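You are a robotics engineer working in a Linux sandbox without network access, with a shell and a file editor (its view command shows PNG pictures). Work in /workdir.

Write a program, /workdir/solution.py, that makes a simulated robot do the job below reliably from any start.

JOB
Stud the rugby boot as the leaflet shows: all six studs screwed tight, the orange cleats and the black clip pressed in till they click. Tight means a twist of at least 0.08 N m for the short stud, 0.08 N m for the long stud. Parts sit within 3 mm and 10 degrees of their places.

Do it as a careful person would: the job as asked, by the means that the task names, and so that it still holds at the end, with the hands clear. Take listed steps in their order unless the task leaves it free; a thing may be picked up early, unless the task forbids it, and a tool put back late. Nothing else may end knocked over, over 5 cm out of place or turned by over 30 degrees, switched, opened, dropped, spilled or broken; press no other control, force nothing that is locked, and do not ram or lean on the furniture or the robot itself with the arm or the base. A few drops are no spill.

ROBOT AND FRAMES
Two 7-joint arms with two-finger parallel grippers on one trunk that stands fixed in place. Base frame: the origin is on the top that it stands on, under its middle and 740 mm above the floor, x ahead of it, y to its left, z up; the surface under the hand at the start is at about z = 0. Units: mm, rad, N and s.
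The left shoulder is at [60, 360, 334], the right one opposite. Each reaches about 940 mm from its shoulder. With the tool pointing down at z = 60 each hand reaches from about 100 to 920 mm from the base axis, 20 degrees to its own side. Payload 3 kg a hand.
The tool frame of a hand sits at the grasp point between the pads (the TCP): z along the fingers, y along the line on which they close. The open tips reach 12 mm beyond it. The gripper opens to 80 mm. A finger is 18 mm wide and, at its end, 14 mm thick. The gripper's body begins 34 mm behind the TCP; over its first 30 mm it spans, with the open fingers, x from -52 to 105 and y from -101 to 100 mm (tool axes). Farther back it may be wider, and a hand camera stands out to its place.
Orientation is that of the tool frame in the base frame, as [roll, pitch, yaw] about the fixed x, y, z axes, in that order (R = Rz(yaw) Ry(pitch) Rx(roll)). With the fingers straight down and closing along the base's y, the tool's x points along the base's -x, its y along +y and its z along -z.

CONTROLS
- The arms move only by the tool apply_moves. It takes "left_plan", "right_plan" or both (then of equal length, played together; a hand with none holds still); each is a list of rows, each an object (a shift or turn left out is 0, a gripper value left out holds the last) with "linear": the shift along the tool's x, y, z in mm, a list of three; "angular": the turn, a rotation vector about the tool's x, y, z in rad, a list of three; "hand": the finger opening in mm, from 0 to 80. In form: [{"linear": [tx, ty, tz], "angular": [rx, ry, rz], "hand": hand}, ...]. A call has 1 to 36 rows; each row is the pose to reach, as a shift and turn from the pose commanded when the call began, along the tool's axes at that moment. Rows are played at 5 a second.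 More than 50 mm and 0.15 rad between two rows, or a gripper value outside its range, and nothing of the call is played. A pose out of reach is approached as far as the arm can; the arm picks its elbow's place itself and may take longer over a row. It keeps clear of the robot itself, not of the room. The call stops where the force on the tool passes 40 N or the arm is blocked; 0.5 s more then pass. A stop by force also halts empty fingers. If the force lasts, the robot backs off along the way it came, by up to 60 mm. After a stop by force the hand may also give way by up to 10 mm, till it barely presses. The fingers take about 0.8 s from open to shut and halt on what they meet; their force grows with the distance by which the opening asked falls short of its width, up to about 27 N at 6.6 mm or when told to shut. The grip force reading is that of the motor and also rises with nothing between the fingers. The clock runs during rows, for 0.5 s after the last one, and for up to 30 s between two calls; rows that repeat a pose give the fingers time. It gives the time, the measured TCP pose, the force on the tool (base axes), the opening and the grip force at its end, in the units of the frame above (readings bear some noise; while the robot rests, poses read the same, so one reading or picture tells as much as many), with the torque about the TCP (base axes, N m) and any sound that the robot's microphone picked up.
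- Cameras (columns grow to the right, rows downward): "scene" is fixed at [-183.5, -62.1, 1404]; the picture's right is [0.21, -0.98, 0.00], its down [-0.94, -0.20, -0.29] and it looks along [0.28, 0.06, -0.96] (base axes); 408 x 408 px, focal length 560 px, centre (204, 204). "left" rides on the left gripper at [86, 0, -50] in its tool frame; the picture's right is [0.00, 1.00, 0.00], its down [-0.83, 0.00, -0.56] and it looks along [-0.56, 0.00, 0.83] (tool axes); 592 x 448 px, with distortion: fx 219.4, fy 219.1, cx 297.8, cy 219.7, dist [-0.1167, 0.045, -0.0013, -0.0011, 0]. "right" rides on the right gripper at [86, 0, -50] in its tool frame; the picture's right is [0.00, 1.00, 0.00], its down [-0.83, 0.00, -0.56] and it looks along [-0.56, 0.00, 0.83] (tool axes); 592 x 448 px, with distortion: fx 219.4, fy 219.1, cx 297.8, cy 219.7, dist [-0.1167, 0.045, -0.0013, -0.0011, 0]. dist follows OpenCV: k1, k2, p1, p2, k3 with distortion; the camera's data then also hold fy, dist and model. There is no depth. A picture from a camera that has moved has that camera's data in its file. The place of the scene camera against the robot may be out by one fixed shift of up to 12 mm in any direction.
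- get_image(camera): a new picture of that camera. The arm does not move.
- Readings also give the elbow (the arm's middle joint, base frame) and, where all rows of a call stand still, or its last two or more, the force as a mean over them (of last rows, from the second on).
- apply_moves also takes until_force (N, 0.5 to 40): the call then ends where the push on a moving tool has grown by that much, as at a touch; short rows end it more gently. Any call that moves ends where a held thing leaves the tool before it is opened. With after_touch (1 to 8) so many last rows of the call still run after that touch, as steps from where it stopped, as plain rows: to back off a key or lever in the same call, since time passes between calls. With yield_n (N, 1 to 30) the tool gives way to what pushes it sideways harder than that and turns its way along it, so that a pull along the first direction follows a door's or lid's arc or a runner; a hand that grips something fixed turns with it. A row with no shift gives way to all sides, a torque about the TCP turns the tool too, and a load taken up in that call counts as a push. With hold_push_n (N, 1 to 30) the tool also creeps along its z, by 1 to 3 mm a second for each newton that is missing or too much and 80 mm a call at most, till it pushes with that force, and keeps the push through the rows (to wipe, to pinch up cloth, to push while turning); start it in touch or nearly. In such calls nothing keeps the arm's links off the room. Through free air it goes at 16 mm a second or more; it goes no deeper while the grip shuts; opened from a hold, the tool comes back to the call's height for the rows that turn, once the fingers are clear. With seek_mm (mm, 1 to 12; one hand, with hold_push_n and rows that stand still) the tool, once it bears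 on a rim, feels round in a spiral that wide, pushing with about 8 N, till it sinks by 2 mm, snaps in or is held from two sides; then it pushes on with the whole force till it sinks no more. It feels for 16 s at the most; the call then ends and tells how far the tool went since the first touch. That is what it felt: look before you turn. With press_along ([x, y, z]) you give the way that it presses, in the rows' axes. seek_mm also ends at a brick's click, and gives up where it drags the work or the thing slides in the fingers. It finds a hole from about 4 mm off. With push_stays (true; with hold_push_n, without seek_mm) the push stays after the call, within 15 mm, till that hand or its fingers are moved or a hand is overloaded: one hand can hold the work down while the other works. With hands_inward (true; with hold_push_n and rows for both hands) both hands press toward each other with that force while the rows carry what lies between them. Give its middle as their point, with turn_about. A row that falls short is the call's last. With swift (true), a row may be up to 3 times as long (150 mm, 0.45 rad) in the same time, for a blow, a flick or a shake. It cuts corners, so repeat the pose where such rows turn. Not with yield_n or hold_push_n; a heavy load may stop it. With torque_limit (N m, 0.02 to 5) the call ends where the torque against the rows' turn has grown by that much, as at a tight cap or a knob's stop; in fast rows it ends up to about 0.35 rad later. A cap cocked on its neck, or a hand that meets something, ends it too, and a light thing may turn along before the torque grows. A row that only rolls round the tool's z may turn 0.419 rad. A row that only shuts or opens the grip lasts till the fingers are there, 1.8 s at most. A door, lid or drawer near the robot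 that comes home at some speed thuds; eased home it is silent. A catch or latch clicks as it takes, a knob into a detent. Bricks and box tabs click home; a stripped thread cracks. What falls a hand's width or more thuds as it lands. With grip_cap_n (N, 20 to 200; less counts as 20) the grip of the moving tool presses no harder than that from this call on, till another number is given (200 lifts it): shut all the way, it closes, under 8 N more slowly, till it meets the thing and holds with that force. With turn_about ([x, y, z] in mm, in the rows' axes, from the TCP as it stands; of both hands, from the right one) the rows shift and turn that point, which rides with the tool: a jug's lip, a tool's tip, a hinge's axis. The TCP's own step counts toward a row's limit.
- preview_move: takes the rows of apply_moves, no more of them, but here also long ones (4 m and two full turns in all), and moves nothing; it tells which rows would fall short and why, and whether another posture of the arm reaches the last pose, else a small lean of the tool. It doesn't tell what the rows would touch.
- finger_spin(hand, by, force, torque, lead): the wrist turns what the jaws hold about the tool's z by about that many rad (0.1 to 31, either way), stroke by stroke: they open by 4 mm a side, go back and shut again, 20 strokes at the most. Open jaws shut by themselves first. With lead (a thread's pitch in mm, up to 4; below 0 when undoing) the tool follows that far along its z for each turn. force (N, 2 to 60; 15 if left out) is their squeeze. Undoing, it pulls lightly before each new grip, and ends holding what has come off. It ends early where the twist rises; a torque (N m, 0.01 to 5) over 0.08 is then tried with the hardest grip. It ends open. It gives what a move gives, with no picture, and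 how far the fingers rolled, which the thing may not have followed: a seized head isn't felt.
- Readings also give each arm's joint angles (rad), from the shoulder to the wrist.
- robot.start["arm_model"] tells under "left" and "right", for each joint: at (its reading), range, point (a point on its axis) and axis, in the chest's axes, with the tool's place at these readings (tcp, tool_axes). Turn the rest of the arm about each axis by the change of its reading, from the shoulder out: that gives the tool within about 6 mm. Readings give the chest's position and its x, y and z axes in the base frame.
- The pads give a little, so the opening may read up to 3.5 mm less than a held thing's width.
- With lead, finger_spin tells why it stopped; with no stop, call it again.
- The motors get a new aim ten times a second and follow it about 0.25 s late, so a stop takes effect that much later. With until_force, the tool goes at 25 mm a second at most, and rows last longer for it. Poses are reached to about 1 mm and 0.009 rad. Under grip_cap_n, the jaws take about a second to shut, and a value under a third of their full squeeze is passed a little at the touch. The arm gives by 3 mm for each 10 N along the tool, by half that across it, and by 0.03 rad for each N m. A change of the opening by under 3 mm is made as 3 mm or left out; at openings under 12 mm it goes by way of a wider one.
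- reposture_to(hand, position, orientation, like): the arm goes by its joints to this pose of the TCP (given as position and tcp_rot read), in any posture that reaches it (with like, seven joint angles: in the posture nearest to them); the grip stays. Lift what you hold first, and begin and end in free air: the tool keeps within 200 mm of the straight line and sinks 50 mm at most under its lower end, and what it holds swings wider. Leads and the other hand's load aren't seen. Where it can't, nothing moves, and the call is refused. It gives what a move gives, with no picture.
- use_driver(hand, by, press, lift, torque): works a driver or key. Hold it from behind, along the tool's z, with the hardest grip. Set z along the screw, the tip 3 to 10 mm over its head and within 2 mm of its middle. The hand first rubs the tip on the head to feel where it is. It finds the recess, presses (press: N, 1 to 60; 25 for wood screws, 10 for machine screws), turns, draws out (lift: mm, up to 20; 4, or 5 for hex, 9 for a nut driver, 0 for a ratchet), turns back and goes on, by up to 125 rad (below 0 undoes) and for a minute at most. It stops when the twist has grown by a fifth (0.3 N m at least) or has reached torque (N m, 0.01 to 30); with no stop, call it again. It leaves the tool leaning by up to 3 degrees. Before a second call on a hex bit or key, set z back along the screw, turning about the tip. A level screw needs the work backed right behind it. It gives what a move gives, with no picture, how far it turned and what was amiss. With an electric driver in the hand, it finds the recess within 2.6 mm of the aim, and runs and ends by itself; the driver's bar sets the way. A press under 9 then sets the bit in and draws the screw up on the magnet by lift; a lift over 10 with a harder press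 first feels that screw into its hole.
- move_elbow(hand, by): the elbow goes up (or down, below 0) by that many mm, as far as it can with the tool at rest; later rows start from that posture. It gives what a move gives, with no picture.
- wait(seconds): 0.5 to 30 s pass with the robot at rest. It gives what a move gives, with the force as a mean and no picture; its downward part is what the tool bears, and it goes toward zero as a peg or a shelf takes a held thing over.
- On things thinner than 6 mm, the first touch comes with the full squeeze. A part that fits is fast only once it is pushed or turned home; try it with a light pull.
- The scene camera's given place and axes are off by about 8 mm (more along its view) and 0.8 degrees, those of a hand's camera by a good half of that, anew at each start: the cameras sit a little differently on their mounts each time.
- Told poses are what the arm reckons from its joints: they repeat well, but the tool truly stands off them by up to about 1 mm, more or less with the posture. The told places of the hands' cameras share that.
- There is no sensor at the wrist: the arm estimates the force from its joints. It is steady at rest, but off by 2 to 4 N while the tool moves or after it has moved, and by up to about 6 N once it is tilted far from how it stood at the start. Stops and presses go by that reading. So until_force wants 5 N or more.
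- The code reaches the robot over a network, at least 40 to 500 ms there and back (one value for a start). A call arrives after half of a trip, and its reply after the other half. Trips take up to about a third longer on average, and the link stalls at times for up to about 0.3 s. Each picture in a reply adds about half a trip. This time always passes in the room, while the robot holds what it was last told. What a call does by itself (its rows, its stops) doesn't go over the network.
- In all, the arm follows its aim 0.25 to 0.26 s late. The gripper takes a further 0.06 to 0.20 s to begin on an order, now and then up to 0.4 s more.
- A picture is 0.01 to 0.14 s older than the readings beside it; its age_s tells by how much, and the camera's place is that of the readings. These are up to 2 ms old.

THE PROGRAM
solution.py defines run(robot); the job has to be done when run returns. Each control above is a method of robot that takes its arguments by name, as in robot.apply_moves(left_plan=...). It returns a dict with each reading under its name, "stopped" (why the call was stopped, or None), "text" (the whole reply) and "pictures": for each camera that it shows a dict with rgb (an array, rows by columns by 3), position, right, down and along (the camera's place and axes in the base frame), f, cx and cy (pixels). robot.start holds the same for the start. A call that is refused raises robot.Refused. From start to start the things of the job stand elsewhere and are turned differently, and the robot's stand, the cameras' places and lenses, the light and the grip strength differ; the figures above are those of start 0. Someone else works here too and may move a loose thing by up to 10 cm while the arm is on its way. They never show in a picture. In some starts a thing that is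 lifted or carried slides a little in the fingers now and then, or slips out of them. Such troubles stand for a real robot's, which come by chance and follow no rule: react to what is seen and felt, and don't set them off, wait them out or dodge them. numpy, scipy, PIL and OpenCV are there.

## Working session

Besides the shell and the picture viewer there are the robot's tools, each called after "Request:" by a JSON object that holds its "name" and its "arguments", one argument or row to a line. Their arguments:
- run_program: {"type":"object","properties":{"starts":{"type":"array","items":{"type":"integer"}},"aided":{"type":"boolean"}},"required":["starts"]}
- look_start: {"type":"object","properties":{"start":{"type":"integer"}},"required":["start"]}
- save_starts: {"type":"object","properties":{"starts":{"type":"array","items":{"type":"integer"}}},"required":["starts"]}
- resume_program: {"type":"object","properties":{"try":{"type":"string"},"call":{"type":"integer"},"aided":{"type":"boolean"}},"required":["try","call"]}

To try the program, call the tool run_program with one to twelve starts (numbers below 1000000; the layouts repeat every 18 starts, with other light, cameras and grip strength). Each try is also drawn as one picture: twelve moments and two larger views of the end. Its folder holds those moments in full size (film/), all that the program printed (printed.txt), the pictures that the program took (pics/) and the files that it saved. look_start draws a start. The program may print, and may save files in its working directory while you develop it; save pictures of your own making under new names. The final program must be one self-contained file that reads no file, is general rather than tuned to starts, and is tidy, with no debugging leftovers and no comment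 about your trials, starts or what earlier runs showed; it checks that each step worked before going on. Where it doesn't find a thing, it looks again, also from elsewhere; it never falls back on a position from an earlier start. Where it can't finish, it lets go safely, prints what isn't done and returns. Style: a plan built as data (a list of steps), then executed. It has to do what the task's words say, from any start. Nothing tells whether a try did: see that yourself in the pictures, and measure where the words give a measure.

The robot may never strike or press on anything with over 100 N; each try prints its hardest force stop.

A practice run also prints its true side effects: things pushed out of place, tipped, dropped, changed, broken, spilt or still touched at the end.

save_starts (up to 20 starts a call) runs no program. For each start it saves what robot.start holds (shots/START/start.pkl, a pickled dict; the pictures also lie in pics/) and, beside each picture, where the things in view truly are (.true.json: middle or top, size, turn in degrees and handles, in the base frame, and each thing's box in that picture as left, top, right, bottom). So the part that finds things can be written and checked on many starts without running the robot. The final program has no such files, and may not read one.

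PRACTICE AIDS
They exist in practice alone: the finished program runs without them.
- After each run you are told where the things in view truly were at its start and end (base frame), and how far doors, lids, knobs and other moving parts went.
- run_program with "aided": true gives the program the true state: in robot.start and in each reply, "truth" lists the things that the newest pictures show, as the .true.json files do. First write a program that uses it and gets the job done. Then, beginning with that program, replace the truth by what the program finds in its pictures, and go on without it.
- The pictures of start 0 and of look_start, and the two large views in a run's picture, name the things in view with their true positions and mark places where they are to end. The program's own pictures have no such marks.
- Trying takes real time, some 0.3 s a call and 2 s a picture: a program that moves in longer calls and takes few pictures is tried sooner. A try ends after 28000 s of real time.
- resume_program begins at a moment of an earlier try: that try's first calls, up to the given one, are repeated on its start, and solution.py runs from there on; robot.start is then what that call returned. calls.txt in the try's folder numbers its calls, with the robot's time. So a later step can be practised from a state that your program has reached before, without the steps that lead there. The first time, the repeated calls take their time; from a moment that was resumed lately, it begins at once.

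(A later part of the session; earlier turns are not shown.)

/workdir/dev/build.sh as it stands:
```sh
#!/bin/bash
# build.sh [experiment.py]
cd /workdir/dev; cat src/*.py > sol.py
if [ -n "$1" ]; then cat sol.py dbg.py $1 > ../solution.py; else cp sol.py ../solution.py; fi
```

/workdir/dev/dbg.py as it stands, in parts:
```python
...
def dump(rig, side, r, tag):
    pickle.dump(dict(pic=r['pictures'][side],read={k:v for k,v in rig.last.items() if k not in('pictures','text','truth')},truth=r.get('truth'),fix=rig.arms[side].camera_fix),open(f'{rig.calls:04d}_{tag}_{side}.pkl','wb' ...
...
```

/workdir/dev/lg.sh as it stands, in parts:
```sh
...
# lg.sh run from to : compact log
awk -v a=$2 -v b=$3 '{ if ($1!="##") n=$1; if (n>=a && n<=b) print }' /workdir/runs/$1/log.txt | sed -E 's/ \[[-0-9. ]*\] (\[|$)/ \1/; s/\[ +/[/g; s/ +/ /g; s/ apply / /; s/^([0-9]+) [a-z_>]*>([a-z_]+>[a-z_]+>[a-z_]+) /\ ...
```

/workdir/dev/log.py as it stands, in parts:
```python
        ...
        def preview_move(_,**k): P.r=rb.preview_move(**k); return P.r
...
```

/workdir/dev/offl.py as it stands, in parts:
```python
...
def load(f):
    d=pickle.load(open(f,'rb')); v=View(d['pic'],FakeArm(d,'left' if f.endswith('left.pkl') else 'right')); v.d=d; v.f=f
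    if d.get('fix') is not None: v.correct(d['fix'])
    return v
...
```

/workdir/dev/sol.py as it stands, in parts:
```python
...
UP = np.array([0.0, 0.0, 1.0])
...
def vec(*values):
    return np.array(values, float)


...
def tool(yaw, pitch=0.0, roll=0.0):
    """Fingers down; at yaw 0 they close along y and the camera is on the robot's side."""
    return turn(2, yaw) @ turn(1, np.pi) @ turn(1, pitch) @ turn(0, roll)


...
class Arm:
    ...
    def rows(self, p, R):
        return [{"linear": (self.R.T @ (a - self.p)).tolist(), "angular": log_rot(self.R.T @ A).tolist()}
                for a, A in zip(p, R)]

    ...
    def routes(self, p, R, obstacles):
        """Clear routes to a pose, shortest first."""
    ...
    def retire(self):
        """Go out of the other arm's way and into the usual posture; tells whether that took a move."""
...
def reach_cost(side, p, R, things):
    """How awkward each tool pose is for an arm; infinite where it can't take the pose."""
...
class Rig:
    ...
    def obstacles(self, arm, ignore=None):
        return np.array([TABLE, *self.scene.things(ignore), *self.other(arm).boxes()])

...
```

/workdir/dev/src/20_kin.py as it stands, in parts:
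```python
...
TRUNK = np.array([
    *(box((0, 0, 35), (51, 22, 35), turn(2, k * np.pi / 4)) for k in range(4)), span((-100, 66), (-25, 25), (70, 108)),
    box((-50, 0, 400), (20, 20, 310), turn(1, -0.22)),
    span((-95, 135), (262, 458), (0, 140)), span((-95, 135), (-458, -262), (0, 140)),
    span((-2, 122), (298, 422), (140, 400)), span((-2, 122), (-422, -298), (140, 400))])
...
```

```bash
cd /workdir/dev; for s in 22 29 38; do echo == $s; awk '/STEP press in cleat 1/{f=1} /STEP press in cleat 4/{f=0} f' ../runs/023_start$s/log.txt | grep "^## \(match\|TROUBLE\|survey\|preview\)\|pick>grip\|set_down>grip\|make_room>line\|left the" | sed -E 's/ \[[-0-9. ]*\] (\[|$)/ \1/; s/\[ +/[/g; s/ +/ /g; s/ apply / /; s/^([0-9]+) [a-z_>]*>([a-z_]+>[a-z_]+>[a-z_]+) /\1 \2 /' | cut -c1-150; done
```

```text
== 22
## match 1 cleat lying [476.9 -215.5] y-46 f0 s2.66 l0.64 true lying d[0.9 1.5] dy0
## match 1 cleat lying [475.7 -215.1] y-46 f0 s2.71 l2.74 true lying d[-0.3 1.9] dy0
81 pick>grip>line left p=[474.9 -214.3 15.8] gap=22.8 F=[0.4 1.7 0.4] t=122.7 
84 go>retire>reach left p=[574.6 201.2 274.2] gap=0.0 F=[0.6 1.2 0.7] t=131.8 ['heard: thud', 'stopped in row 16 (left hand): the held thing left the 
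## TROUBLE the left hand stopped 316 mm short on its way (stopped in row 16 (left hand): the held thing left the tool; the commanded pose is now the m
## match 1 cleat lying [266.1 -199.7] y141 f0 s2.63 l0.56 true lying d[0.1 1.3] dy-1
## match 1 cleat lying [266.9 -200.5] y138 f0 s2.87 l2.88 true lying d[0.9 0.5] dy-4
99 pick>grip>line left p=[268.8 -200.6 15.9] gap=23.4 F=[-2.4 1.7 -0.6] t=153.9 
105 set_down>grip>line left p=[175.4 -150.1 16.8] gap=36.3 F=[-1.1 1.3 1.2] t=161.3 
## match 1 cleat lying [175.8 -145.1] y80 f0 s2.60 l0.42 true lying d[-0.2 0.9] dy-1
## match 1 cleat lying [175.4 -145.1] y80 f0 s1.99 l1.99 true lying d[-0.6 0.9] dy-1
124 pick>grip>line left p=[177.6 -133.5 15.8] gap=11.9 F=[-0.2 1. -2.1] t=182.8 
125 fetch>pick>line left p=[178.2 -133.4 55.8] gap=0.0 F=[1.2 1.2 -2. ] t=184.2 ['stopped in row 4 (left hand): the held thing left the tool; the comm
## TROUBLE the left fingers stand 0.0 mm apart on a part 13 mm wide
## match 1 cleat lying [174.5 -68.6] y-122 f0 s2.89 l0.67 true lying d[0.5 1.4] dy-1
## match 1 cleat lying [174.5 -68.2] y-119 f0 s2.02 l2.02 true lying d[0.5 1.8] dy2
144 pick>grip>line right p=[169.9 -77.1 15.2] gap=12.2 F=[-1.2 0.7 -1.9] t=209.4 
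## TROUBLE the left fingers stand 13.9 mm apart on a part 12 mm wide
168 set_down>grip>line right p=[199.5 26.5 17.7] gap=25.1 F=[-1. 0.6 -0.3] t=241.2 
## survey [('cleat', array([508., -44.])), ('short stud', array([276., 241.])), ('cleat', array([181., -147.])), ('short stud', array([385., 307.])), 
## preview 200 left [447.38 16.49 147. ] left hand would fall short: row 24, 25, 26, 27, 28, 29 (row 24: the arm would meet the robot's body; short by
## preview 201 left [447.38 16.49 147. ] left hand would fall short: row 24, 25, 26, 27, 28, 29, 30, 31, 32 (row 24: the arm would meet the robot's bo
## preview 202 left [447.38 16.49 147. ] left hand would fall short: row 24, 25, 26, 27, 28, 29, 30, 31 (row 24: the arm would meet the robot's body; 
## preview 205 left [447.38 16.49 147. ] left hand would fall short: row 23, 24, 25 (row 23: the arm would meet the robot's body; short by 1.0 mm and 
## preview 206 left [447.38 16.49 147. ] left hand would fall short: row 23, 24, 25, 26, 27, 28 (row 23: the arm would meet the robot's body; short by
## preview 207 left [447.38 16.49 147. ] left hand would fall short: row 23, 24, 25, 26, 27 (row 23: the arm would meet the robot's body; short by 2.0
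## preview 208 left [458.02 5.86 127.28] left hand would fall short: row 23, 24, 25 (row 23: joint 7 at its end (1 is at the shoulder); short by 1.0 m
## preview 209 left [458.02 5.86 127.28] left hand would fall short: row 23, 24, 25, 26, 27 (row 23: joint 7 at its end (1 is at the shoulder); short 
## preview 210 left [458.02 5.86 127.28] left hand would fall short: row 23, 24, 25, 26, 27, 28 (row 23: joint 7 at its end (1 is at the shoulder); sh
## match 1 cleat lying [509.4 -43.1] y117 f0 s2.44 l0.48 true lying d[0.4 0.9] dy3
## match 1 cleat lying [509. -43.5] y117 f0 s1.93 l1.93 true lying d[-0. 0.5] dy3
225 pick>grip>line left p=[507.7 -26.4 16.5] gap=21.4 F=[-0.3 0.7 -0.3] t=310.7 
## preview 227 left [145.61 -91.52 17.09] left hand would fall short: row 28, 29, 30, 31, 32, 33, 34, 35, 36 (row 28: the arm would meet the robot's b
## preview 228 left [145.61 -91.52 17.09] left hand would fall short: row 28, 29, 30, 31, 32, 33, 34, 35, 36 (row 28: the arm would meet the robot's b
## preview 229 left [145.61 -91.52 17.09] left hand would fall short: row 27, 28, 29, 30, 31, 32, 33, 34, 35, 36 (row 27: the arm would meet the robot
231 go>retire>reach left p=[520.7 41.6 215.7] gap=0.0 F=[1.3 1.9 -0.3] t=314.6 ['heard: thud', 'stopped in row 6 (left hand): the held thing left the 
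## TROUBLE the left hand stopped 459 mm short on its way (stopped in row 6 (left hand): the held thing left the tool; the commanded pose is now the me
## preview 233 left [153.67 -81.75 67.28] left hand would fall short: row 23, 24, 25, 26, 27, 28, 29, 30, 31, 32, 33, 34 (row 23: the arm would meet t
## preview 234 left [153.67 -81.75 67.28] left hand would fall short: row 23, 24, 25, 26, 27, 28, 29, 30, 31, 32, 33, 34 (row 23: the arm would meet t
## preview 235 left [153.67 -81.75 67.28] left hand would fall short: row 23, 24, 25, 26, 27, 28, 29, 30, 31, 32, 33, 34 (row 23: the arm would meet t
## preview 239 left [153.67 -81.75 67.28] left hand would fall short: row 23, 24, 25, 26, 27, 28, 29, 30, 31, 32 (row 23: the arm would meet the robot
## preview 240 left [153.67 -81.75 67.28] left hand would fall short: row 23, 24, 25, 26, 27, 28, 29, 30, 31, 32 (row 23: the arm would meet the robot
## preview 241 left [153.67 -81.75 67.28] left hand would fall short: row 23, 24, 25, 26, 27, 28, 29, 30, 31, 32 (row 23: the arm would meet the robot
## preview 242 left [147.92 -67.85 87. ] left hand would fall short: row 23, 24, 25, 26, 27, 28 (row 23: the arm would meet the robot's body; short by
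## preview 243 left [147.92 -67.85 87. ] left hand would fall short: row 23, 24, 25, 26, 27, 28, 29, 30, 31, 32 (row 23: the arm would meet the robot'
## preview 244 left [147.92 -67.85 87. ] left hand would fall short: row 23, 24, 25, 26, 27, 28, 29, 30, 31, 32 (row 23: the arm would meet the robot'
## preview 245 left [130.65 -97.13 67.28] left hand would fall short: row 23, 24, 25, 26, 27, 28, 29, 30 (row 23: the arm would meet the robot's body;
## match 1 cleat lying [180.4 -146.1] y83 f0 s2.64 l0.54 true lying d[0.4 1.9] dy-1
## match 1 cleat lying [180.8 -147.3] y87 f0 s1.99 l1.99 true lying d[0.8 0.7] dy3
262 pick>grip>line left p=[181.1 -136.7 14.8] gap=12.2 F=[2. 0.6 -0.5] t=345.1 
== 29
## match 1 cleat lying [156.1 -129.7] y-56 f0 s2.60 l0.60 true lying d[-0.9 1.3] dy0
## preview 74 left [165.37 -143.4 15.84] left hand would fall short: row 27, 28, 29, 30, 31, 32, 33, 34, 35, 36 (row 27: the arm would meet the robot'
## preview 75 left [165.37 -143.4 15.84] left hand would fall short: row 27, 28, 29, 30, 31, 32, 33, 34, 35, 36 (row 27: the arm would meet the robot'
## preview 76 left [165.37 -143.4 15.84] left hand would fall short: row 22, 23, 24, 25, 26, 27, 28, 29, 30, 31, 32, 33, 34, 35, 36 (row 22: the arm w
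## preview 80 left [165.37 -143.4 15.84] left hand would fall short: row 24, 25, 26, 27, 28, 29, 30, 31, 32, 33 (row 24: the arm would meet the robot'
## preview 81 left [165.37 -143.4 15.84] left hand would fall short: row 24, 25, 26, 27, 28, 29, 30, 31, 32, 33, 34 (row 24: the arm would meet the ro
## preview 82 left [165.37 -143.4 15.84] left hand would fall short: row 24, 25, 26, 27, 28, 29, 30, 31, 32, 33, 34 (row 24: the arm would meet the ro
## preview 84 left [157.71 -132.04 14.8 ] left hand would fall short: row 24, 25, 26, 27, 28, 29, 30, 31, 32, 33, 34 (row 24: the arm would meet the r
## preview 85 left [157.71 -132.04 14.8 ] left hand would fall short: row 24, 25, 26, 27, 28, 29, 30, 31, 32, 33 (row 24: the arm would meet the robot
## preview 86 left [157.71 -132.04 14.8 ] left hand would fall short: row 24, 25, 26, 27, 28, 29, 30, 31, 32, 33, 34 (row 24: the arm would meet the r
## match 1 cleat lying [155.7 -129.3] y-59 f0 s2.95 l2.95 true lying d[-1.3 1.7] dy-3
99 pick>grip>line left p=[157.2 -130.9 14.7] gap=22.6 F=[0. -1.3 -1.3] t=154.9 
105 set_down>grip>line left p=[176. -126.8 15.9] gap=35.6 F=[0.4 0.4 0.1] t=161.8 
## match 1 cleat lying [174.3 -126.1] y-61 f0 s2.71 l0.54 true lying d[-0.7 0.9] dy-2
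## preview 113 left [182.18 -140.61 15.84] left hand would fall short: row 23, 24, 25, 26, 27 (row 23: the arm would meet the robot's body; short by 1
## preview 114 left [182.18 -140.61 15.84] left hand would fall short: row 27, 28, 29, 30, 31 (row 27: the arm would meet the robot's body; short by 1
## preview 115 left [182.18 -140.61 15.84] left hand would fall short: row 27, 28, 29, 30, 31 (row 27: the arm would meet the robot's body; short by 1
## preview 119 left [182.18 -140.61 15.84] left hand would fall short: row 23, 24, 25, 26, 27, 28, 29, 30, 31, 32, 33 (row 23: the arm would meet the 
## preview 120 left [182.18 -140.61 15.84] left hand would fall short: row 23, 24, 25, 26, 27, 28, 29, 30, 31, 32, 33, 34 (row 23: the arm would meet 
## preview 121 left [182.18 -140.61 15.84] left hand would fall short: row 23, 24, 25, 26, 27, 28, 29, 30, 31, 32, 33, 34 (row 23: the arm would meet 
## preview 123 left [175.62 -128.58 14.8 ] left hand would fall short: row 23, 24, 25, 26, 27, 28, 29, 30, 31, 32, 33, 34 (row 23: the arm would meet 
## preview 124 left [175.62 -128.58 14.8 ] left hand would fall short: row 23, 24, 25, 26, 27, 28, 29, 30, 31, 32, 33 (row 23: the arm would meet the 
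## preview 125 left [175.62 -128.58 14.8 ] left hand would fall short: row 23, 24, 25, 26, 27, 28, 29, 30, 31, 32, 33, 34 (row 23: the arm would meet 
## match 1 cleat lying [173.5 -125.7] y-61 f0 s2.89 l2.89 true lying d[-1.5 1.3] dy-2
134 pick>grip>line left p=[174.8 -127.6 15. ] gap=22.6 F=[-1.9 2.5 -0.9] t=198.4 
140 set_down>grip>line left p=[225.1 -176.8 15.1] gap=35.6 F=[-0.1 0. 0. ] t=205.6 
## match 1 cleat lying [223.5 -175.1] y-80 f0 s2.68 l0.64 true lying d[-0.5 0.9] dy-1
## preview 148 left [226.41 -191.4 15.84] left hand would fall short: row 23, 24, 25, 26, 27, 28, 29 (row 23: the arm would meet the other arm; short 
## preview 149 left [226.41 -191.4 15.84] left hand would fall short: row 27, 28, 29, 30, 31, 32, 33 (row 27: the arm would meet the other arm; short 
## preview 150 left [226.41 -191.4 15.84] left hand would fall short: row 27, 28, 29, 30, 31, 32, 33 (row 27: the arm would meet the other arm; short 
## preview 154 left [226.41 -191.4 15.84] left hand would fall short: row 24, 25, 26, 27, 28, 29, 30, 31, 32, 33, 34, 35, 36 (row 24: the arm would me
## preview 155 left [226.41 -191.4 15.84] left hand would fall short: row 23, 24, 25, 26, 27, 28, 29, 30, 31, 32, 33, 34, 35, 36 (row 23: the arm woul
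## preview 156 left [226.41 -191.4 15.84] left hand would fall short: row 23, 24, 25, 26, 27, 28, 29, 30, 31, 32, 33, 34, 35, 36 (row 23: the arm woul
## preview 158 left [224. -177.91 14.8 ] left hand would fall short: row 24, 25, 26, 27, 28, 29, 30, 31, 32, 33, 34, 35, 36 (row 24: the arm would mee
## preview 159 left [224. -177.91 14.8 ] left hand would fall short: row 23, 24, 25, 26, 27, 28, 29, 30, 31, 32, 33, 34, 35, 36 (row 23: the arm would
## preview 160 left [224. -177.91 14.8 ] left hand would fall short: row 23, 24, 25, 26, 27, 28, 29, 30, 31, 32, 33, 34, 35, 36 (row 23: the arm would
## match 1 cleat lying [223.1 -174.3] y-81 f0 s2.66 l2.66 true lying d[-0.9 1.7] dy-2
169 pick>grip>line left p=[223.6 -176.5 15.1] gap=22.6 F=[-1.3 0.2 0.1] t=240.8 
175 set_down>grip>line left p=[175.5 -126.6 15.8] gap=35.6 F=[0.4 0.3 0.8] t=247.7 
## match 1 cleat lying [173.8 -124.8] y-82 f0 s2.57 l0.62 true lying d[-1.2 1.2] dy-1
## preview 183 left [176.1 -141.25 15.84] left hand would fall short: row 24, 25, 26, 27, 28, 29, 30 (row 24: the arm would meet the robot's body; sho
## preview 184 left [176.1 -141.25 15.84] left hand would fall short: row 28, 29, 30, 31, 32, 33, 34 (row 28: the arm would meet the robot's body; sho
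## preview 185 left [176.1 -141.25 15.84] left hand would fall short: row 28, 29, 30, 31, 32, 33, 34 (row 28: the arm would meet the robot's body; sho
## preview 189 left [176.1 -141.25 15.84] left hand would fall short: row 23, 24, 25, 26, 27, 28, 29, 30, 31, 32, 33, 34, 35, 36 (row 23: the arm woul
## preview 190 left [176.1 -141.25 15.84] left hand would fall short: row 22, 23, 24, 25, 26, 27, 28, 29, 30, 31, 32, 33, 34, 35, 36 (row 22: the arm 
## preview 191 left [176.1 -141.25 15.84] left hand would fall short: row 22, 23, 24, 25, 26, 27, 28, 29, 30, 31, 32, 33, 34, 35, 36 (row 22: the arm 
## preview 193 left [174.17 -127.69 14.8 ] left hand would fall short: row 22, 23, 24, 25, 26, 27, 28, 29, 30, 31, 32, 33, 34, 35, 36 (row 22: the arm
## preview 194 left [174.17 -127.69 14.8 ] left hand would fall short: row 23, 24, 25, 26, 27, 28, 29, 30, 31, 32, 33, 34, 35, 36 (row 23: the arm wou
## preview 195 left [174.17 -127.69 14.8 ] left hand would fall short: row 22, 23, 24, 25, 26, 27, 28, 29, 30, 31, 32, 33, 34, 35, 36 (row 22: the arm
## match 1 cleat lying [173.4 -123.6] y-85 f0 s2.77 l2.76 true lying d[-1.6 2.4] dy-4
204 pick>grip>line left p=[174.4 -126.1 15. ] gap=22.4 F=[0.3 0.2 0. ] t=282.2 
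210 set_down>grip>line left p=[225.2 -176.4 15.9] gap=35.6 F=[-0.2 0.1 0.8] t=289.3 
## match 1 cleat lying [223.8 -174.4] y-80 f0 s2.69 l0.62 true lying d[-1.2 1.6] dy-0
## preview 218 left [226.55 -190.77 15.84] left hand would fall short: row 23, 24, 25, 26, 27, 28, 29 (row 23: the arm would meet the other arm; short
## preview 219 left [226.55 -190.77 15.84] left hand would fall short: row 27, 28, 29, 30, 31, 32, 33 (row 27: the arm would meet the other arm; short
## preview 220 left [226.55 -190.77 15.84] left hand would fall short: row 27, 28, 29, 30, 31, 32, 33 (row 27: the arm would meet the other arm; short
## preview 224 left [226.55 -190.77 15.84] left hand would fall short: row 24, 25, 26, 27, 28, 29, 30, 31, 32, 33, 34, 35, 36 (row 24: the arm would m
## preview 225 left [226.55 -190.77 15.84] left hand would fall short: row 23, 24, 25, 26, 27, 28, 29, 30, 31, 32, 33, 34, 35, 36 (row 23: the arm wou
## preview 226 left [226.55 -190.77 15.84] left hand would fall short: row 23, 24, 25, 26, 27, 28, 29, 30, 31, 32, 33, 34, 35, 36 (row 23: the arm wou
## preview 228 left [224.28 -177.26 14.8 ] left hand would fall short: row 24, 25, 26, 27, 28, 29, 30, 31, 32, 33, 34, 35, 36 (row 24: the arm would m
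## preview 229 left [224.28 -177.26 14.8 ] left hand would fall short: row 23, 24, 25, 26, 27, 28, 29, 30, 31, 32, 33, 34, 35, 36 (row 23: the arm wou
## preview 230 left [224.28 -177.26 14.8 ] left hand would fall short: row 23, 24, 25, 26, 27, 28, 29, 30, 31, 32, 33, 34, 35, 36 (row 23: the arm wou
## match 1 cleat lying [225. -166.8] y-71 f0 s-2.41 l-2.39 true lying d[64. 38.2] dy9
## match 1 cleat upright [203.8 -154.4] y33 f0 s-0.75 l0.01 true lying d[42.8 50.6] dy113
## match 1 cleat lying [487.2 -39.3] y63 f0 s2.58 l0.55 true lying d[-0.8 1.7] dy2
## match 1 cleat lying [486.8 -39.7] y59 f0 s2.72 l2.72 true lying d[-1.2 1.3] dy-2
254 pick>grip>line left p=[488.2 -39.7 16.6] gap=23.2 F=[0.1 0.1 -0.6] t=347.6 
260 set_down>grip>line left p=[251.2 -225. 17.6] gap=36.0 F=[-0.8 0.8 -0.5] t=357.0 
## match 1 cleat lying [251.3 -223.1] y18 f0 s2.63 l0.69 true lying d[-0.7 0.9] dy0
## match 1 cleat lying [250.1 -223.5] y18 f0 s2.48 l2.48 true lying d[-1.9 0.5] dy0
277 pick>grip>line left p=[260.3 -220.9 15.7] gap=12.4 F=[0.4 1.2 -0.6] t=379.9 
== 38
## preview 72 left [205.99 -22.75 112. ] left hand would fall short: row 24, 25, 26, 27, 28, 29 (row 24: the arm would meet the robot's body; short by
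## preview 73 left [205.99 -22.75 112. ] left hand would fall short: row 24, 25, 26, 27, 28 (row 24: the arm would meet the robot's body; short by 2.0
## preview 74 left [205.99 -22.75 112. ] left hand would fall short: row 24, 25, 26, 27, 28, 29, 30 (row 24: joint 7 at its end (1 is at the shoulder)
## match 1 cleat lying [285.4 -54.9] y132 f0 s2.33 l0.33 true lying d[1.4 0.1] dy2
## match 2 cleat lying [285.4 -54.9] y132 f0 s2.19 l0.29 true lying d[1.4 0.1] dy2
## preview 86 left [261.78 -10.24 105.37] left hand would fall short: row 25, 26, 27, 28, 29, 30, 31, 32, 33 (row 25: joint 7 at its end (1 is at the 
## preview 87 left [261.78 -10.24 105.37] left hand would fall short: row 26, 27, 28, 29, 30, 31, 32, 33, 34 (row 26: joint 7 at its end (1 is at the 
## preview 88 left [261.78 -10.24 105.37] left hand would fall short: row 23, 24, 25, 26, 27, 28, 29, 30, 31, 32, 33, 34 (row 23: joint 7 at its end (
## preview 89 left [430.29 474.54 339.99] left hand would fall short: row 23, 24, 25, 26, 27, 28 (row 23: joint 2, 7 at its end (1 is at the shoulder)
## preview 90 left [430.29 474.54 339.99] left hand would fall short: row 26, 27, 28, 29, 30, 31 (row 26: joint 2, 7 at its end (1 is at the shoulder)
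## preview 91 left [430.29 474.54 339.99] left hand would fall short: row 25, 26, 27, 28, 29, 30 (row 25: joint 2, 7 at its end (1 is at the shoulder)
## match 3 cleat lying [285.4 -54.9] y133 f0 s2.05 l0.26 true lying d[1.4 0.1] dy3
## match 1 cleat lying [287. -56.1] y134 f0 s2.50 l2.48 true lying d[3. -1.1] dy4
110 pick>grip>line right p=[285.1 -55.9 17.8] gap=22.8 F=[1.4 -2.7 0.3] t=191.7 
## preview 112 right [175.72 27.38 18.89] right hand would fall short: row 26, 27, 28, 29, 30, 31, 32, 33, 34, 35, 36 (row 26: joint 7 at its end (1 i
## preview 113 right [175.72 27.38 18.89] right hand would fall short: row 26, 27, 28, 29, 30, 31, 32, 33, 34, 35, 36 (row 26: joint 7 at its end (1 i
## preview 114 right [175.72 27.38 18.89] right hand would fall short: row 22, 23, 24, 25, 26, 27, 28, 29, 30, 31, 32, 33, 34, 35, 36 (row 22: joint 3
## preview 117 right [175.72 27.38 18.89] right hand would fall short: row 23, 24, 25, 26, 27, 28, 29, 30, 31, 32, 33, 34, 35 (row 23: the arm would m
## preview 118 right [175.72 27.38 18.89] right hand would fall short: row 23, 24, 25, 26, 27, 28, 29, 30, 31, 32, 33, 34 (row 23: the arm would meet 
## preview 119 right [175.72 27.38 18.89] right hand would fall short: row 23, 24, 25, 26, 27, 28, 29, 30, 31, 32, 33, 34, 35 (row 23: the arm would m
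## preview 120 right [175.13 52.53 18.89] right hand would fall short: row 23, 24, 25, 26, 27, 28, 29, 30, 31, 32, 33, 34, 35, 36 (row 23: the arm wou
## preview 121 right [175.13 52.53 18.89] right hand would fall short: row 23, 24, 25, 26, 27, 28, 29, 30, 31, 32, 33, 34, 35, 36 (row 23: the arm wou
## preview 122 right [175.13 52.53 18.89] right hand would fall short: row 23, 24, 25, 26, 27, 28, 29, 30, 31, 32, 33, 34, 35, 36 (row 23: the arm wou
## preview 123 right [174.52 77.47 18.89] right hand would fall short: row 21, 22, 23, 24, 25, 26, 27, 28, 29, 30, 31, 32, 33, 34, 35, 36 (row 21: the
## preview 124 right [174.52 77.47 18.89] right hand would fall short: row 21, 22, 23, 24, 25, 26, 27, 28, 29, 30, 31, 32, 33, 34, 35, 36 (row 21: the
## preview 125 right [174.52 77.47 18.89] right hand would fall short: row 21, 22, 23, 24, 25, 26, 27, 28, 29, 30, 31, 32, 33, 34, 35, 36 (row 21: the
131 set_down>grip>line right p=[177. -48.7 18.9] gap=36.0 F=[-0.3 0.7 -0.1] t=213.7 
## match 1 cleat lying [183.5 -50.2] y-45 f0 s2.60 l0.59 true lying d[2.5 -0.2] dy-2
## match 1 cleat lying [187.9 -42.2] y-42 f0 s-1.78 l-1.78 true lying d[47.9 -62.2] dy0
## match 1 cleat upright [203.5 -30.2] y-22 f0 s-0.73 l0.00 true lying d[63.5 -50.2] dy20
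## match 1 cleat lying [476.2 -92.7] y5 f0 s2.34 l0.53 true lying d[1.2 1.3] dy-2
157 free_up>make_room>line left p=[614.7 -49.3 131.3] gap=79.9 F=[-7.7 0.9 7.3] t=267.0 
158 free_up>make_room>line left p=[557.7 -49.2 128.3] gap=79.9 F=[0.5 -1.3 -1. ] t=268.2 
## survey [('short stud', array([331., 102.])), ('short stud', array([458., 134.])), ('cleat', array([191., -148.])), ('cleat', array([474., -94.])), 
## preview 188 left [163.35 -82.37 67.28] left hand would fall short: row 23, 24, 25, 26, 27, 28, 29, 30, 31, 32 (row 23: the arm would meet the robot
## preview 189 left [163.35 -82.37 67.28] left hand would fall short: row 23, 24, 25, 26, 27, 28, 29, 30, 31, 32 (row 23: the arm would meet the robot
## preview 190 left [163.35 -82.37 67.28] left hand would fall short: row 23, 24, 25, 26, 27, 28, 29, 30, 31, 32 (row 23: the arm would meet the robot
## preview 191 left [157.59 -68.47 87. ] left hand would fall short: row 23, 24, 25, 26, 27, 28 (row 23: the arm would meet the robot's body; short by
## preview 192 left [157.59 -68.47 87. ] left hand would fall short: row 23, 24, 25, 26, 27, 28, 29, 30, 31, 32 (row 23: the arm would meet the robot'
## preview 193 left [157.59 -68.47 87. ] left hand would fall short: row 23, 24, 25, 26, 27, 28, 29, 30, 31, 32 (row 23: the arm would meet the robot'
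## preview 194 left [140.33 -97.75 67.28] left hand would fall short: row 23, 24, 25, 26, 27, 28, 29 (row 23: the arm would meet the robot's body; sho
## preview 195 left [140.33 -97.75 67.28] left hand would fall short: row 23, 24, 25, 26, 27, 28, 29, 30 (row 23: the arm would meet the robot's body;
## preview 196 left [140.33 -97.75 67.28] left hand would fall short: row 23, 24, 25, 26, 27, 28, 29, 30, 31 (row 23: the arm would meet the robot's b
## match 1 cleat lying [190.5 -147.1] y-110 f0 s2.89 l0.62 true lying d[0.5 -0.1] dy1
## preview 204 left [184.72 -162.65 15.84] left hand would fall short: row 22, 23, 24, 25, 26, 27, 28, 29, 30, 31, 32, 33, 34 (row 22: the arm would m
## preview 205 left [184.72 -162.65 15.84] left hand would fall short: row 21, 22, 23, 24, 25, 26, 27, 28, 29, 30, 31, 32, 33, 34, 35 (row 21: the arm
## preview 206 left [184.72 -162.65 15.84] left hand would fall short: row 21, 22, 23, 24, 25, 26, 27, 28, 29, 30, 31, 32, 33, 34, 35 (row 21: the arm
## match 1 cleat lying [192.5 -146.3] y-110 f0 s2.72 l2.72 true lying d[2.5 0.7] dy1
218 pick>grip>line left p=[191.5 -149.2 15.4] gap=22.8 F=[2.5 -2.6 -1.3] t=346.4 
224 set_down>grip>line left p=[176.4 -152. 15.9] gap=35.7 F=[-0.1 -0.9 -0.8] t=353.9 
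## match 1 cleat lying [177.6 -149.6] y-81 f0 s2.60 l0.41 true lying d[1.6 0.4] dy-0
## match 1 cleat lying [177.2 -149.2] y-79 f0 s1.60 l1.58 true lying d[1.2 0.8] dy2
243 pick>grip>line left p=[179.1 -159.7 15.4] gap=12.2 F=[0.7 -2.9 0.5] t=379.2 
```

```bash
cd /workdir/dev; cat src/20_kin.py; cat > e.py <<'E'
def run(robot):
    rig=Rig(robot)
    for a in rig.arms.values(): a.retire()
    arm=rig.arms['left']; out=[]; things=TRUNK
    for x in (125,175,225,300,400,500):
        for y in range(-300,301,75):
            for yaw in np.radians(np.arange(0,360,30)):
                p=vec(x,y,16); R=tool(yaw)
                c=max(reach_cost('left',q[None],R[None],things)[0] for q in (p,p+40*UP))
                if not np.isfinite(c): continue
                rt=next(arm.routes(p+40*UP,R,rig.obstacles(arm)),None)
                if rt is None: out.append((x,y,yaw,c,'noroute')); continue
                ps=np.array([*rt[0],p+20*UP,p]); Rs=np.array([*rt[1],R,R]); keep=np.unique(np.linspace(0,len(ps)-1,36).round().astype(int))
                t=robot.preview_move(left_plan=arm.rows(ps[keep],Rs[keep]))['text']
                out.append((x,y,yaw,c,t if 'fall short' in t else 'ok'))
    pickle.dump(out,open('map.pkl','wb')); print(len(out))
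E
./build.sh e.py
```

```text
# ---------------------------------------------------------------- the robot's body

SHOULDER = {"left": vec(60, 360, 334), "right": vec(60, -360, 334)}
MIRROR = {"left": -1.0, "right": 1.0}
JOINT_LOW = vec(-2.862, -1.728, -2.862, 0.105, -2.862, -0.576, -3.648)
JOINT_HIGH = vec(2.862, 1.728, 2.862, 3.037, 2.862, 3.124, 2.077)
REST_JOINTS = vec(-0.3, -0.5, 0.0, 2.55, 0.0, 1.092, -0.75)
JOINT_ROOM = 0.06
TIP = 12.0
HAND_BODY = np.array([
    span((-24, 24), (-101, 101), (-60, -34)), span((-32, 32), (-103, 103), (-100, -52)),
    span((-52, -25), (-19, 19), (-78, -39)), box((93, 0, -60), (12, 14, 13), turn(1, -0.6)),
    box((58, 0, -76), (36, 5, 5), turn(1, -0.5)), span((-45, 45), (-45, 45), (-160, -100)),
    span((-45, 22), (-95, 95), (-138, -100))])
TRUNK = np.array([
    *(box((0, 0, 35), (51, 22, 35), turn(2, k * np.pi / 4)) for k in range(4)), span((-100, 66), (-25, 25), (70, 108)),
    box((-50, 0, 400), (20, 20, 310), turn(1, -0.22)),
    span((-95, 135), (262, 458), (0, 140)), span((-95, 135), (-458, -262), (0, 140)),
    span((-2, 122), (298, 422), (140, 400)), span((-2, 122), (-422, -298), (140, 400))])


def finger_boxes(opening):
    """The two finger ends, then the two finger roots, in the tool frame."""
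    return np.stack([box(np.multiply.outer(opening / 2 + y, vec(0, s, 0)) + vec(0, 0, z), half) for y, z, half in
                     ((7.2, 2.5, (8.8, 7.2, 9.5)), (15, -21, (10.5, 11.5, 14))) for s in (1, -1)], -3)


def chain(side, q):
    """Origin and axes of each link, and the TCP, for joint angles q (..., 7)."""
    s = MIRROR[side]
    R = [turn(2, s * q[..., 0])]
    for i in range(1, 7):
        R.append(R[-1] @ (turn(1, q[..., i]) if i % 2 else turn(2, s * q[..., i])))
    shoulder = np.broadcast_to(SHOULDER[side], q.shape[:-1] + (3,))
    elbow = shoulder + R[2] @ vec(82.5, 0, 316)
    wrist = elbow + R[3] @ vec(-82.5, 0, 384)
    tcp = wrist + R[5] @ vec(-88, 0, 207)
    return [shoulder] * 3 + [elbow, wrist, wrist, tcp], R


def rest_pose(side):
    at, R = chain(side, REST_JOINTS)
    return at[6], R[6]


def foreign(side, things):
    """The things other than the arm's own base."""
    return things[norm(things[:, 3, :2] - SHOULDER[side][:2]) > 60]


def link_boxes(side, q):
    """Boxes round the upper arm, the elbow, the forearm and the wrist."""
    at, R = chain(side, q)
    parts = ((2, (0, 0, 200), (58, 58, 120)), (3, (0, 0, 0), (60, 112, 60)),
             (3, (-82.5, 0, 140), (58, 58, 110)), (4, (0, 0, -70), (56, 56, 120)),
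             (4, (0, 85 * MIRROR[side], -70), (48, 45, 120)), (5, (-42, 0, -5), (92, 52, 56)))
    return np.stack([box(at[i] + R[i] @ vec(*c), half, R[i]) for i, c, half in parts], -3)


def track(side, q, p, R):
    """Follow tool paths p (n, m, 3), R (n, m, 3, 3) from joints q with least joint motion.

    Gives the joints along each path and the room left to the joint limits (below 0 if it fails).
    """
    q = np.array(np.broadcast_to(q, (len(p), 7)))
    joints, room = [], np.full(len(p), np.inf)
    for k in range(p.shape[1]):
        for _ in range(4):
            at, axes = chain(side, q)
            spin = np.stack([A[..., 1] if i % 2 else MIRROR[side] * A[..., 2] for i, A in enumerate(axes)], 1)
            J = np.concatenate([np.cross(spin, at[6][:, None] - np.stack(at, 1)) / 300, spin], 2)
            skew = R[:, k] @ inv(axes[6])
            twist = (skew - inv(skew))[:, (2, 0, 1), (1, 2, 0)] / 2
            error = np.concatenate([(p[:, k] - at[6]) / 300, twist], 1)
            free = np.ones(q.shape)
            for _ in range(2):
                moving = J * free[..., None]
                step = (moving @ np.linalg.solve(inv(moving) @ moving + 1e-4 * np.eye(6), error[..., None]))[..., 0]
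                free = np.where(step > 0, q < JOINT_HIGH - JOINT_ROOM, q > JOINT_LOW + JOINT_ROOM) * free
            q = np.clip(q + np.clip(step, -0.6, 0.6), JOINT_LOW + JOINT_ROOM, JOINT_HIGH - JOINT_ROOM)
        joints.append(q)
        limits = np.minimum(q - JOINT_LOW, JOINT_HIGH - q).min(1)
        room = np.minimum(room, np.where((norm(error) < 0.02) & (q[:, 3] > 0.75), limits, -1.0))
    return np.stack(joints, 1), room


def straight(p0, R0, p1, R1, u):
    """Poses at the fractions u of a straight move."""
    p = p0[..., None, :] + u[:, None] * (p1 - p0)[..., None, :]
    return p, R0[..., None, :, :] @ exp_rot(u[:, None] * log_rot(inv(R0) @ R1)[..., None, :])


def swing(side, wrist, p0, R0, p1, R1, u):
    """Poses at the fractions u of a move round the arm's base that stays in the range of the last joint."""
    def polar(p, R, roll):
        d = p - SHOULDER[side]
        local = turn(2, -heading(d)) @ R
        lean = np.cross(-UP, local[..., 2])
        lean = lean / np.sinc(np.arccos(np.clip(-local[..., 2, 2], -1, 1)) / np.pi)[..., None]
        yaw = wrap(heading(-(exp_rot(-lean) @ local)[..., 0]), -MIRROR[side] * roll)
        return np.stack([norm(d[..., :2]), heading(d), d[..., 2], yaw, lean[..., 0], lean[..., 1]], -1)

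    a, b = polar(p0, R0, wrist)[..., None, :], polar(p1, R1, REST_JOINTS[6])[..., None, :]
    r, bearing, z, yaw, lx, ly = np.moveaxis(a + u[:, None] * (b - a), -1, 0)
    p = SHOULDER[side] + np.stack([r * np.cos(bearing), r * np.sin(bearing), z], -1)
    return p, turn(2, bearing) @ exp_rot(np.stack([lx, ly, 0 * lx], -1)) @ tool(yaw)
```

Request:
{"name": "run_program", "arguments": {
  "starts": [4],
  "aided": true
}}

```text
start 4: the program ran to its end; ended at 127 s after 469 calls; force stops 0; side effects: none; picture: runs/027_start4/film.png
truly, at the start (base frame, mm): long stud middle [269.0, 46.0, 8.0], turned 121.0 degrees; long stud middle [245.0, -13.0, 8.0], turned 58.0 degrees; short stud middle [278.0, 239.0, 8.0], turned -116.0 degrees; short stud middle [474.0, 89.0, 8.0], turned -94.0 degrees; short stud middle [440.0, 12.0, 8.0], turned -123.0 degrees; short stud middle [387.0, 306.0, 8.0], turned -27.0 degrees; grip cleat middle [477.0, -216.0, 6.0], turned -136.0 degrees; grip cleat middle [266.0, -201.0, 6.0], turned 52.0 degrees; grip cleat middle [449.0, -39.0, 6.0], turned -142.0 degrees; grip cleat middle [174.0, -70.0, 6.0], turned 149.0 degrees; shank clip middle [237.0, -86.0, 8.0], turned 30.0 degrees; parts bin middle [601.0, 395.0, 63.0], turned -87.0 degrees; leaflet middle [619.0, -25.0, 133.0], turned -91.0 degrees; stud holder middle [366.0, 185.0, 8.0], turned -90.0 degrees; cleat holder middle [366.0, -290.0, 8.0], turned -90.0 degrees
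truly, at the end (base frame, mm): long stud middle [269.0, 46.0, 8.0], turned 121.0 degrees; long stud middle [245.0, -13.0, 8.0], turned 58.0 degrees; short stud middle [278.0, 239.0, 8.0], turned -116.0 degrees; short stud middle [474.0, 89.0, 8.0], turned -94.0 degrees; short stud middle [440.0, 12.0, 8.0], turned -123.0 degrees; short stud middle [387.0, 306.0, 8.0], turned -27.0 degrees; grip cleat middle [477.0, -216.0, 6.0], turned -136.0 degrees; grip cleat middle [266.0, -201.0, 6.0], turned 52.0 degrees; grip cleat middle [449.0, -39.0, 6.0], turned -142.0 degrees; grip cleat middle [174.0, -70.0, 6.0], turned 149.0 degrees; shank clip middle [237.0, -86.0, 8.0], turned 30.0 degrees; parts bin middle [601.0, 395.0, 63.0], turned -87.0 degrees; clipboard middle [601.0, -495.0, 9.0], turned -176.0 degrees; cleat holder middle [366.0, -290.0, 8.0], turned -90.0 degrees; stud holder middle [366.0, 185.0, 8.0], turned -90.0 degrees
480
```

```bash
cd /workdir/dev; cat > t2.py <<'E'
import pickle,numpy as np
D=pickle.load(open('/workdir/runs/027_start4/map.pkl','rb'))
def ch(t): return '.' if t=='ok' else 'n' if t=='noroute' else 'B' if "robot's body" in t else 'O' if 'other arm' in t else 'J' if 'joint' in t else '?'
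M={(x,y,round(np.degrees(w))):ch(t) for x,y,w,c,t in D}
print('   ',*[f'{y:12d}' for y in range(-300,301,75)])
for x in (125,175,225,300,400,500):
    print(x,*[''.join(M.get((x,y,w),' ') for w in range(0,360,30))+'' for y in range(-300,301,75)],sep='|')
for c in 'BOJ': print([ (x,y,round(np.degrees(w)),t[:330]) for x,y,w,_,t in D if ch(t)==c][:2])
E
python t2.py
```

```text
            -300         -225         -150          -75            0           75          150          225          300
125|            |BBBBBBBOOOBB|. nnnnnn...O|n       nnnn|B BnBB...B..|  B         |            |            |            
175| B          |.BBBBBB...BB|..BBBB......|.. BBB......|.. BJB......|...JJJ......|            |            |            
225|BB BBB...BB.|.B.BBO......|...BBB......|...BBB......|...BBJ......|...BJJ......|...JJ ..n...|            |            
300|...BBO......|...BBB......|...BBB......|...BBB......|...BJJ......|...BBJ......|... JJ......|.....JJ...nn|            
400|...JJJ......|...JJB......|...JBB......|...BBB......|....BB......|....BB......|....BJ......|............|............
500|            |...JJJ......|...JJJ......|....JJ......|....JJ......|....JJ......|.....J......|............|............
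[(125, -225, 0, "left hand would fall short: row 24, 25, 26, 27 (row 24: the arm would meet the robot's body; short by 5.0 mm and 0.0 rad; no clear posture reaches the last pose from here)"), (125, -225, 30, "left hand would fall short: row 24, 25, 26, 27 (row 24: the arm would meet the robot's body; short by 24.0 mm and 0.017 rad; no clear posture reaches the last pose from here; it does with the tool turned by [-0.506, 0.14, 0.0] rad about the base axes)")]
[(125, -225, 210, 'left hand would fall short: row 25, 26, 27 (row 25: the arm would meet the other arm; short by 23.0 mm and 0.052 rad; no clear posture reaches the last pose from here; it does with the tool turned by [-0.244, 0.07, 0.0] rad about the base axes)'), (125, -225, 240, 'left hand would fall short: row 25, 26, 27 (row 25: the arm would meet the other arm; short by 23.0 mm and 0.035 rad; no clear posture reaches the last pose from here; it does with the tool turned by [-0.244, -0.07, 0.0] rad about the base axes)')]
[(175, 0, 120, 'left hand would fall short: row 23, 24, 25, 26, 27, 28, 29 (row 23: joint 7 at its end (1 is at the shoulder); short by 3.0 mm and 0.698 rad; another posture of the arm reaches the last pose)'), (175, 75, 90, 'left hand would fall short: row 23, 24, 25, 26, 27, 28, 31 (row 23: joint 7 at its end (1 is at the shoulder); short by 2.0 mm and 0.471 rad; another posture of the arm reaches the last pose)')]
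```

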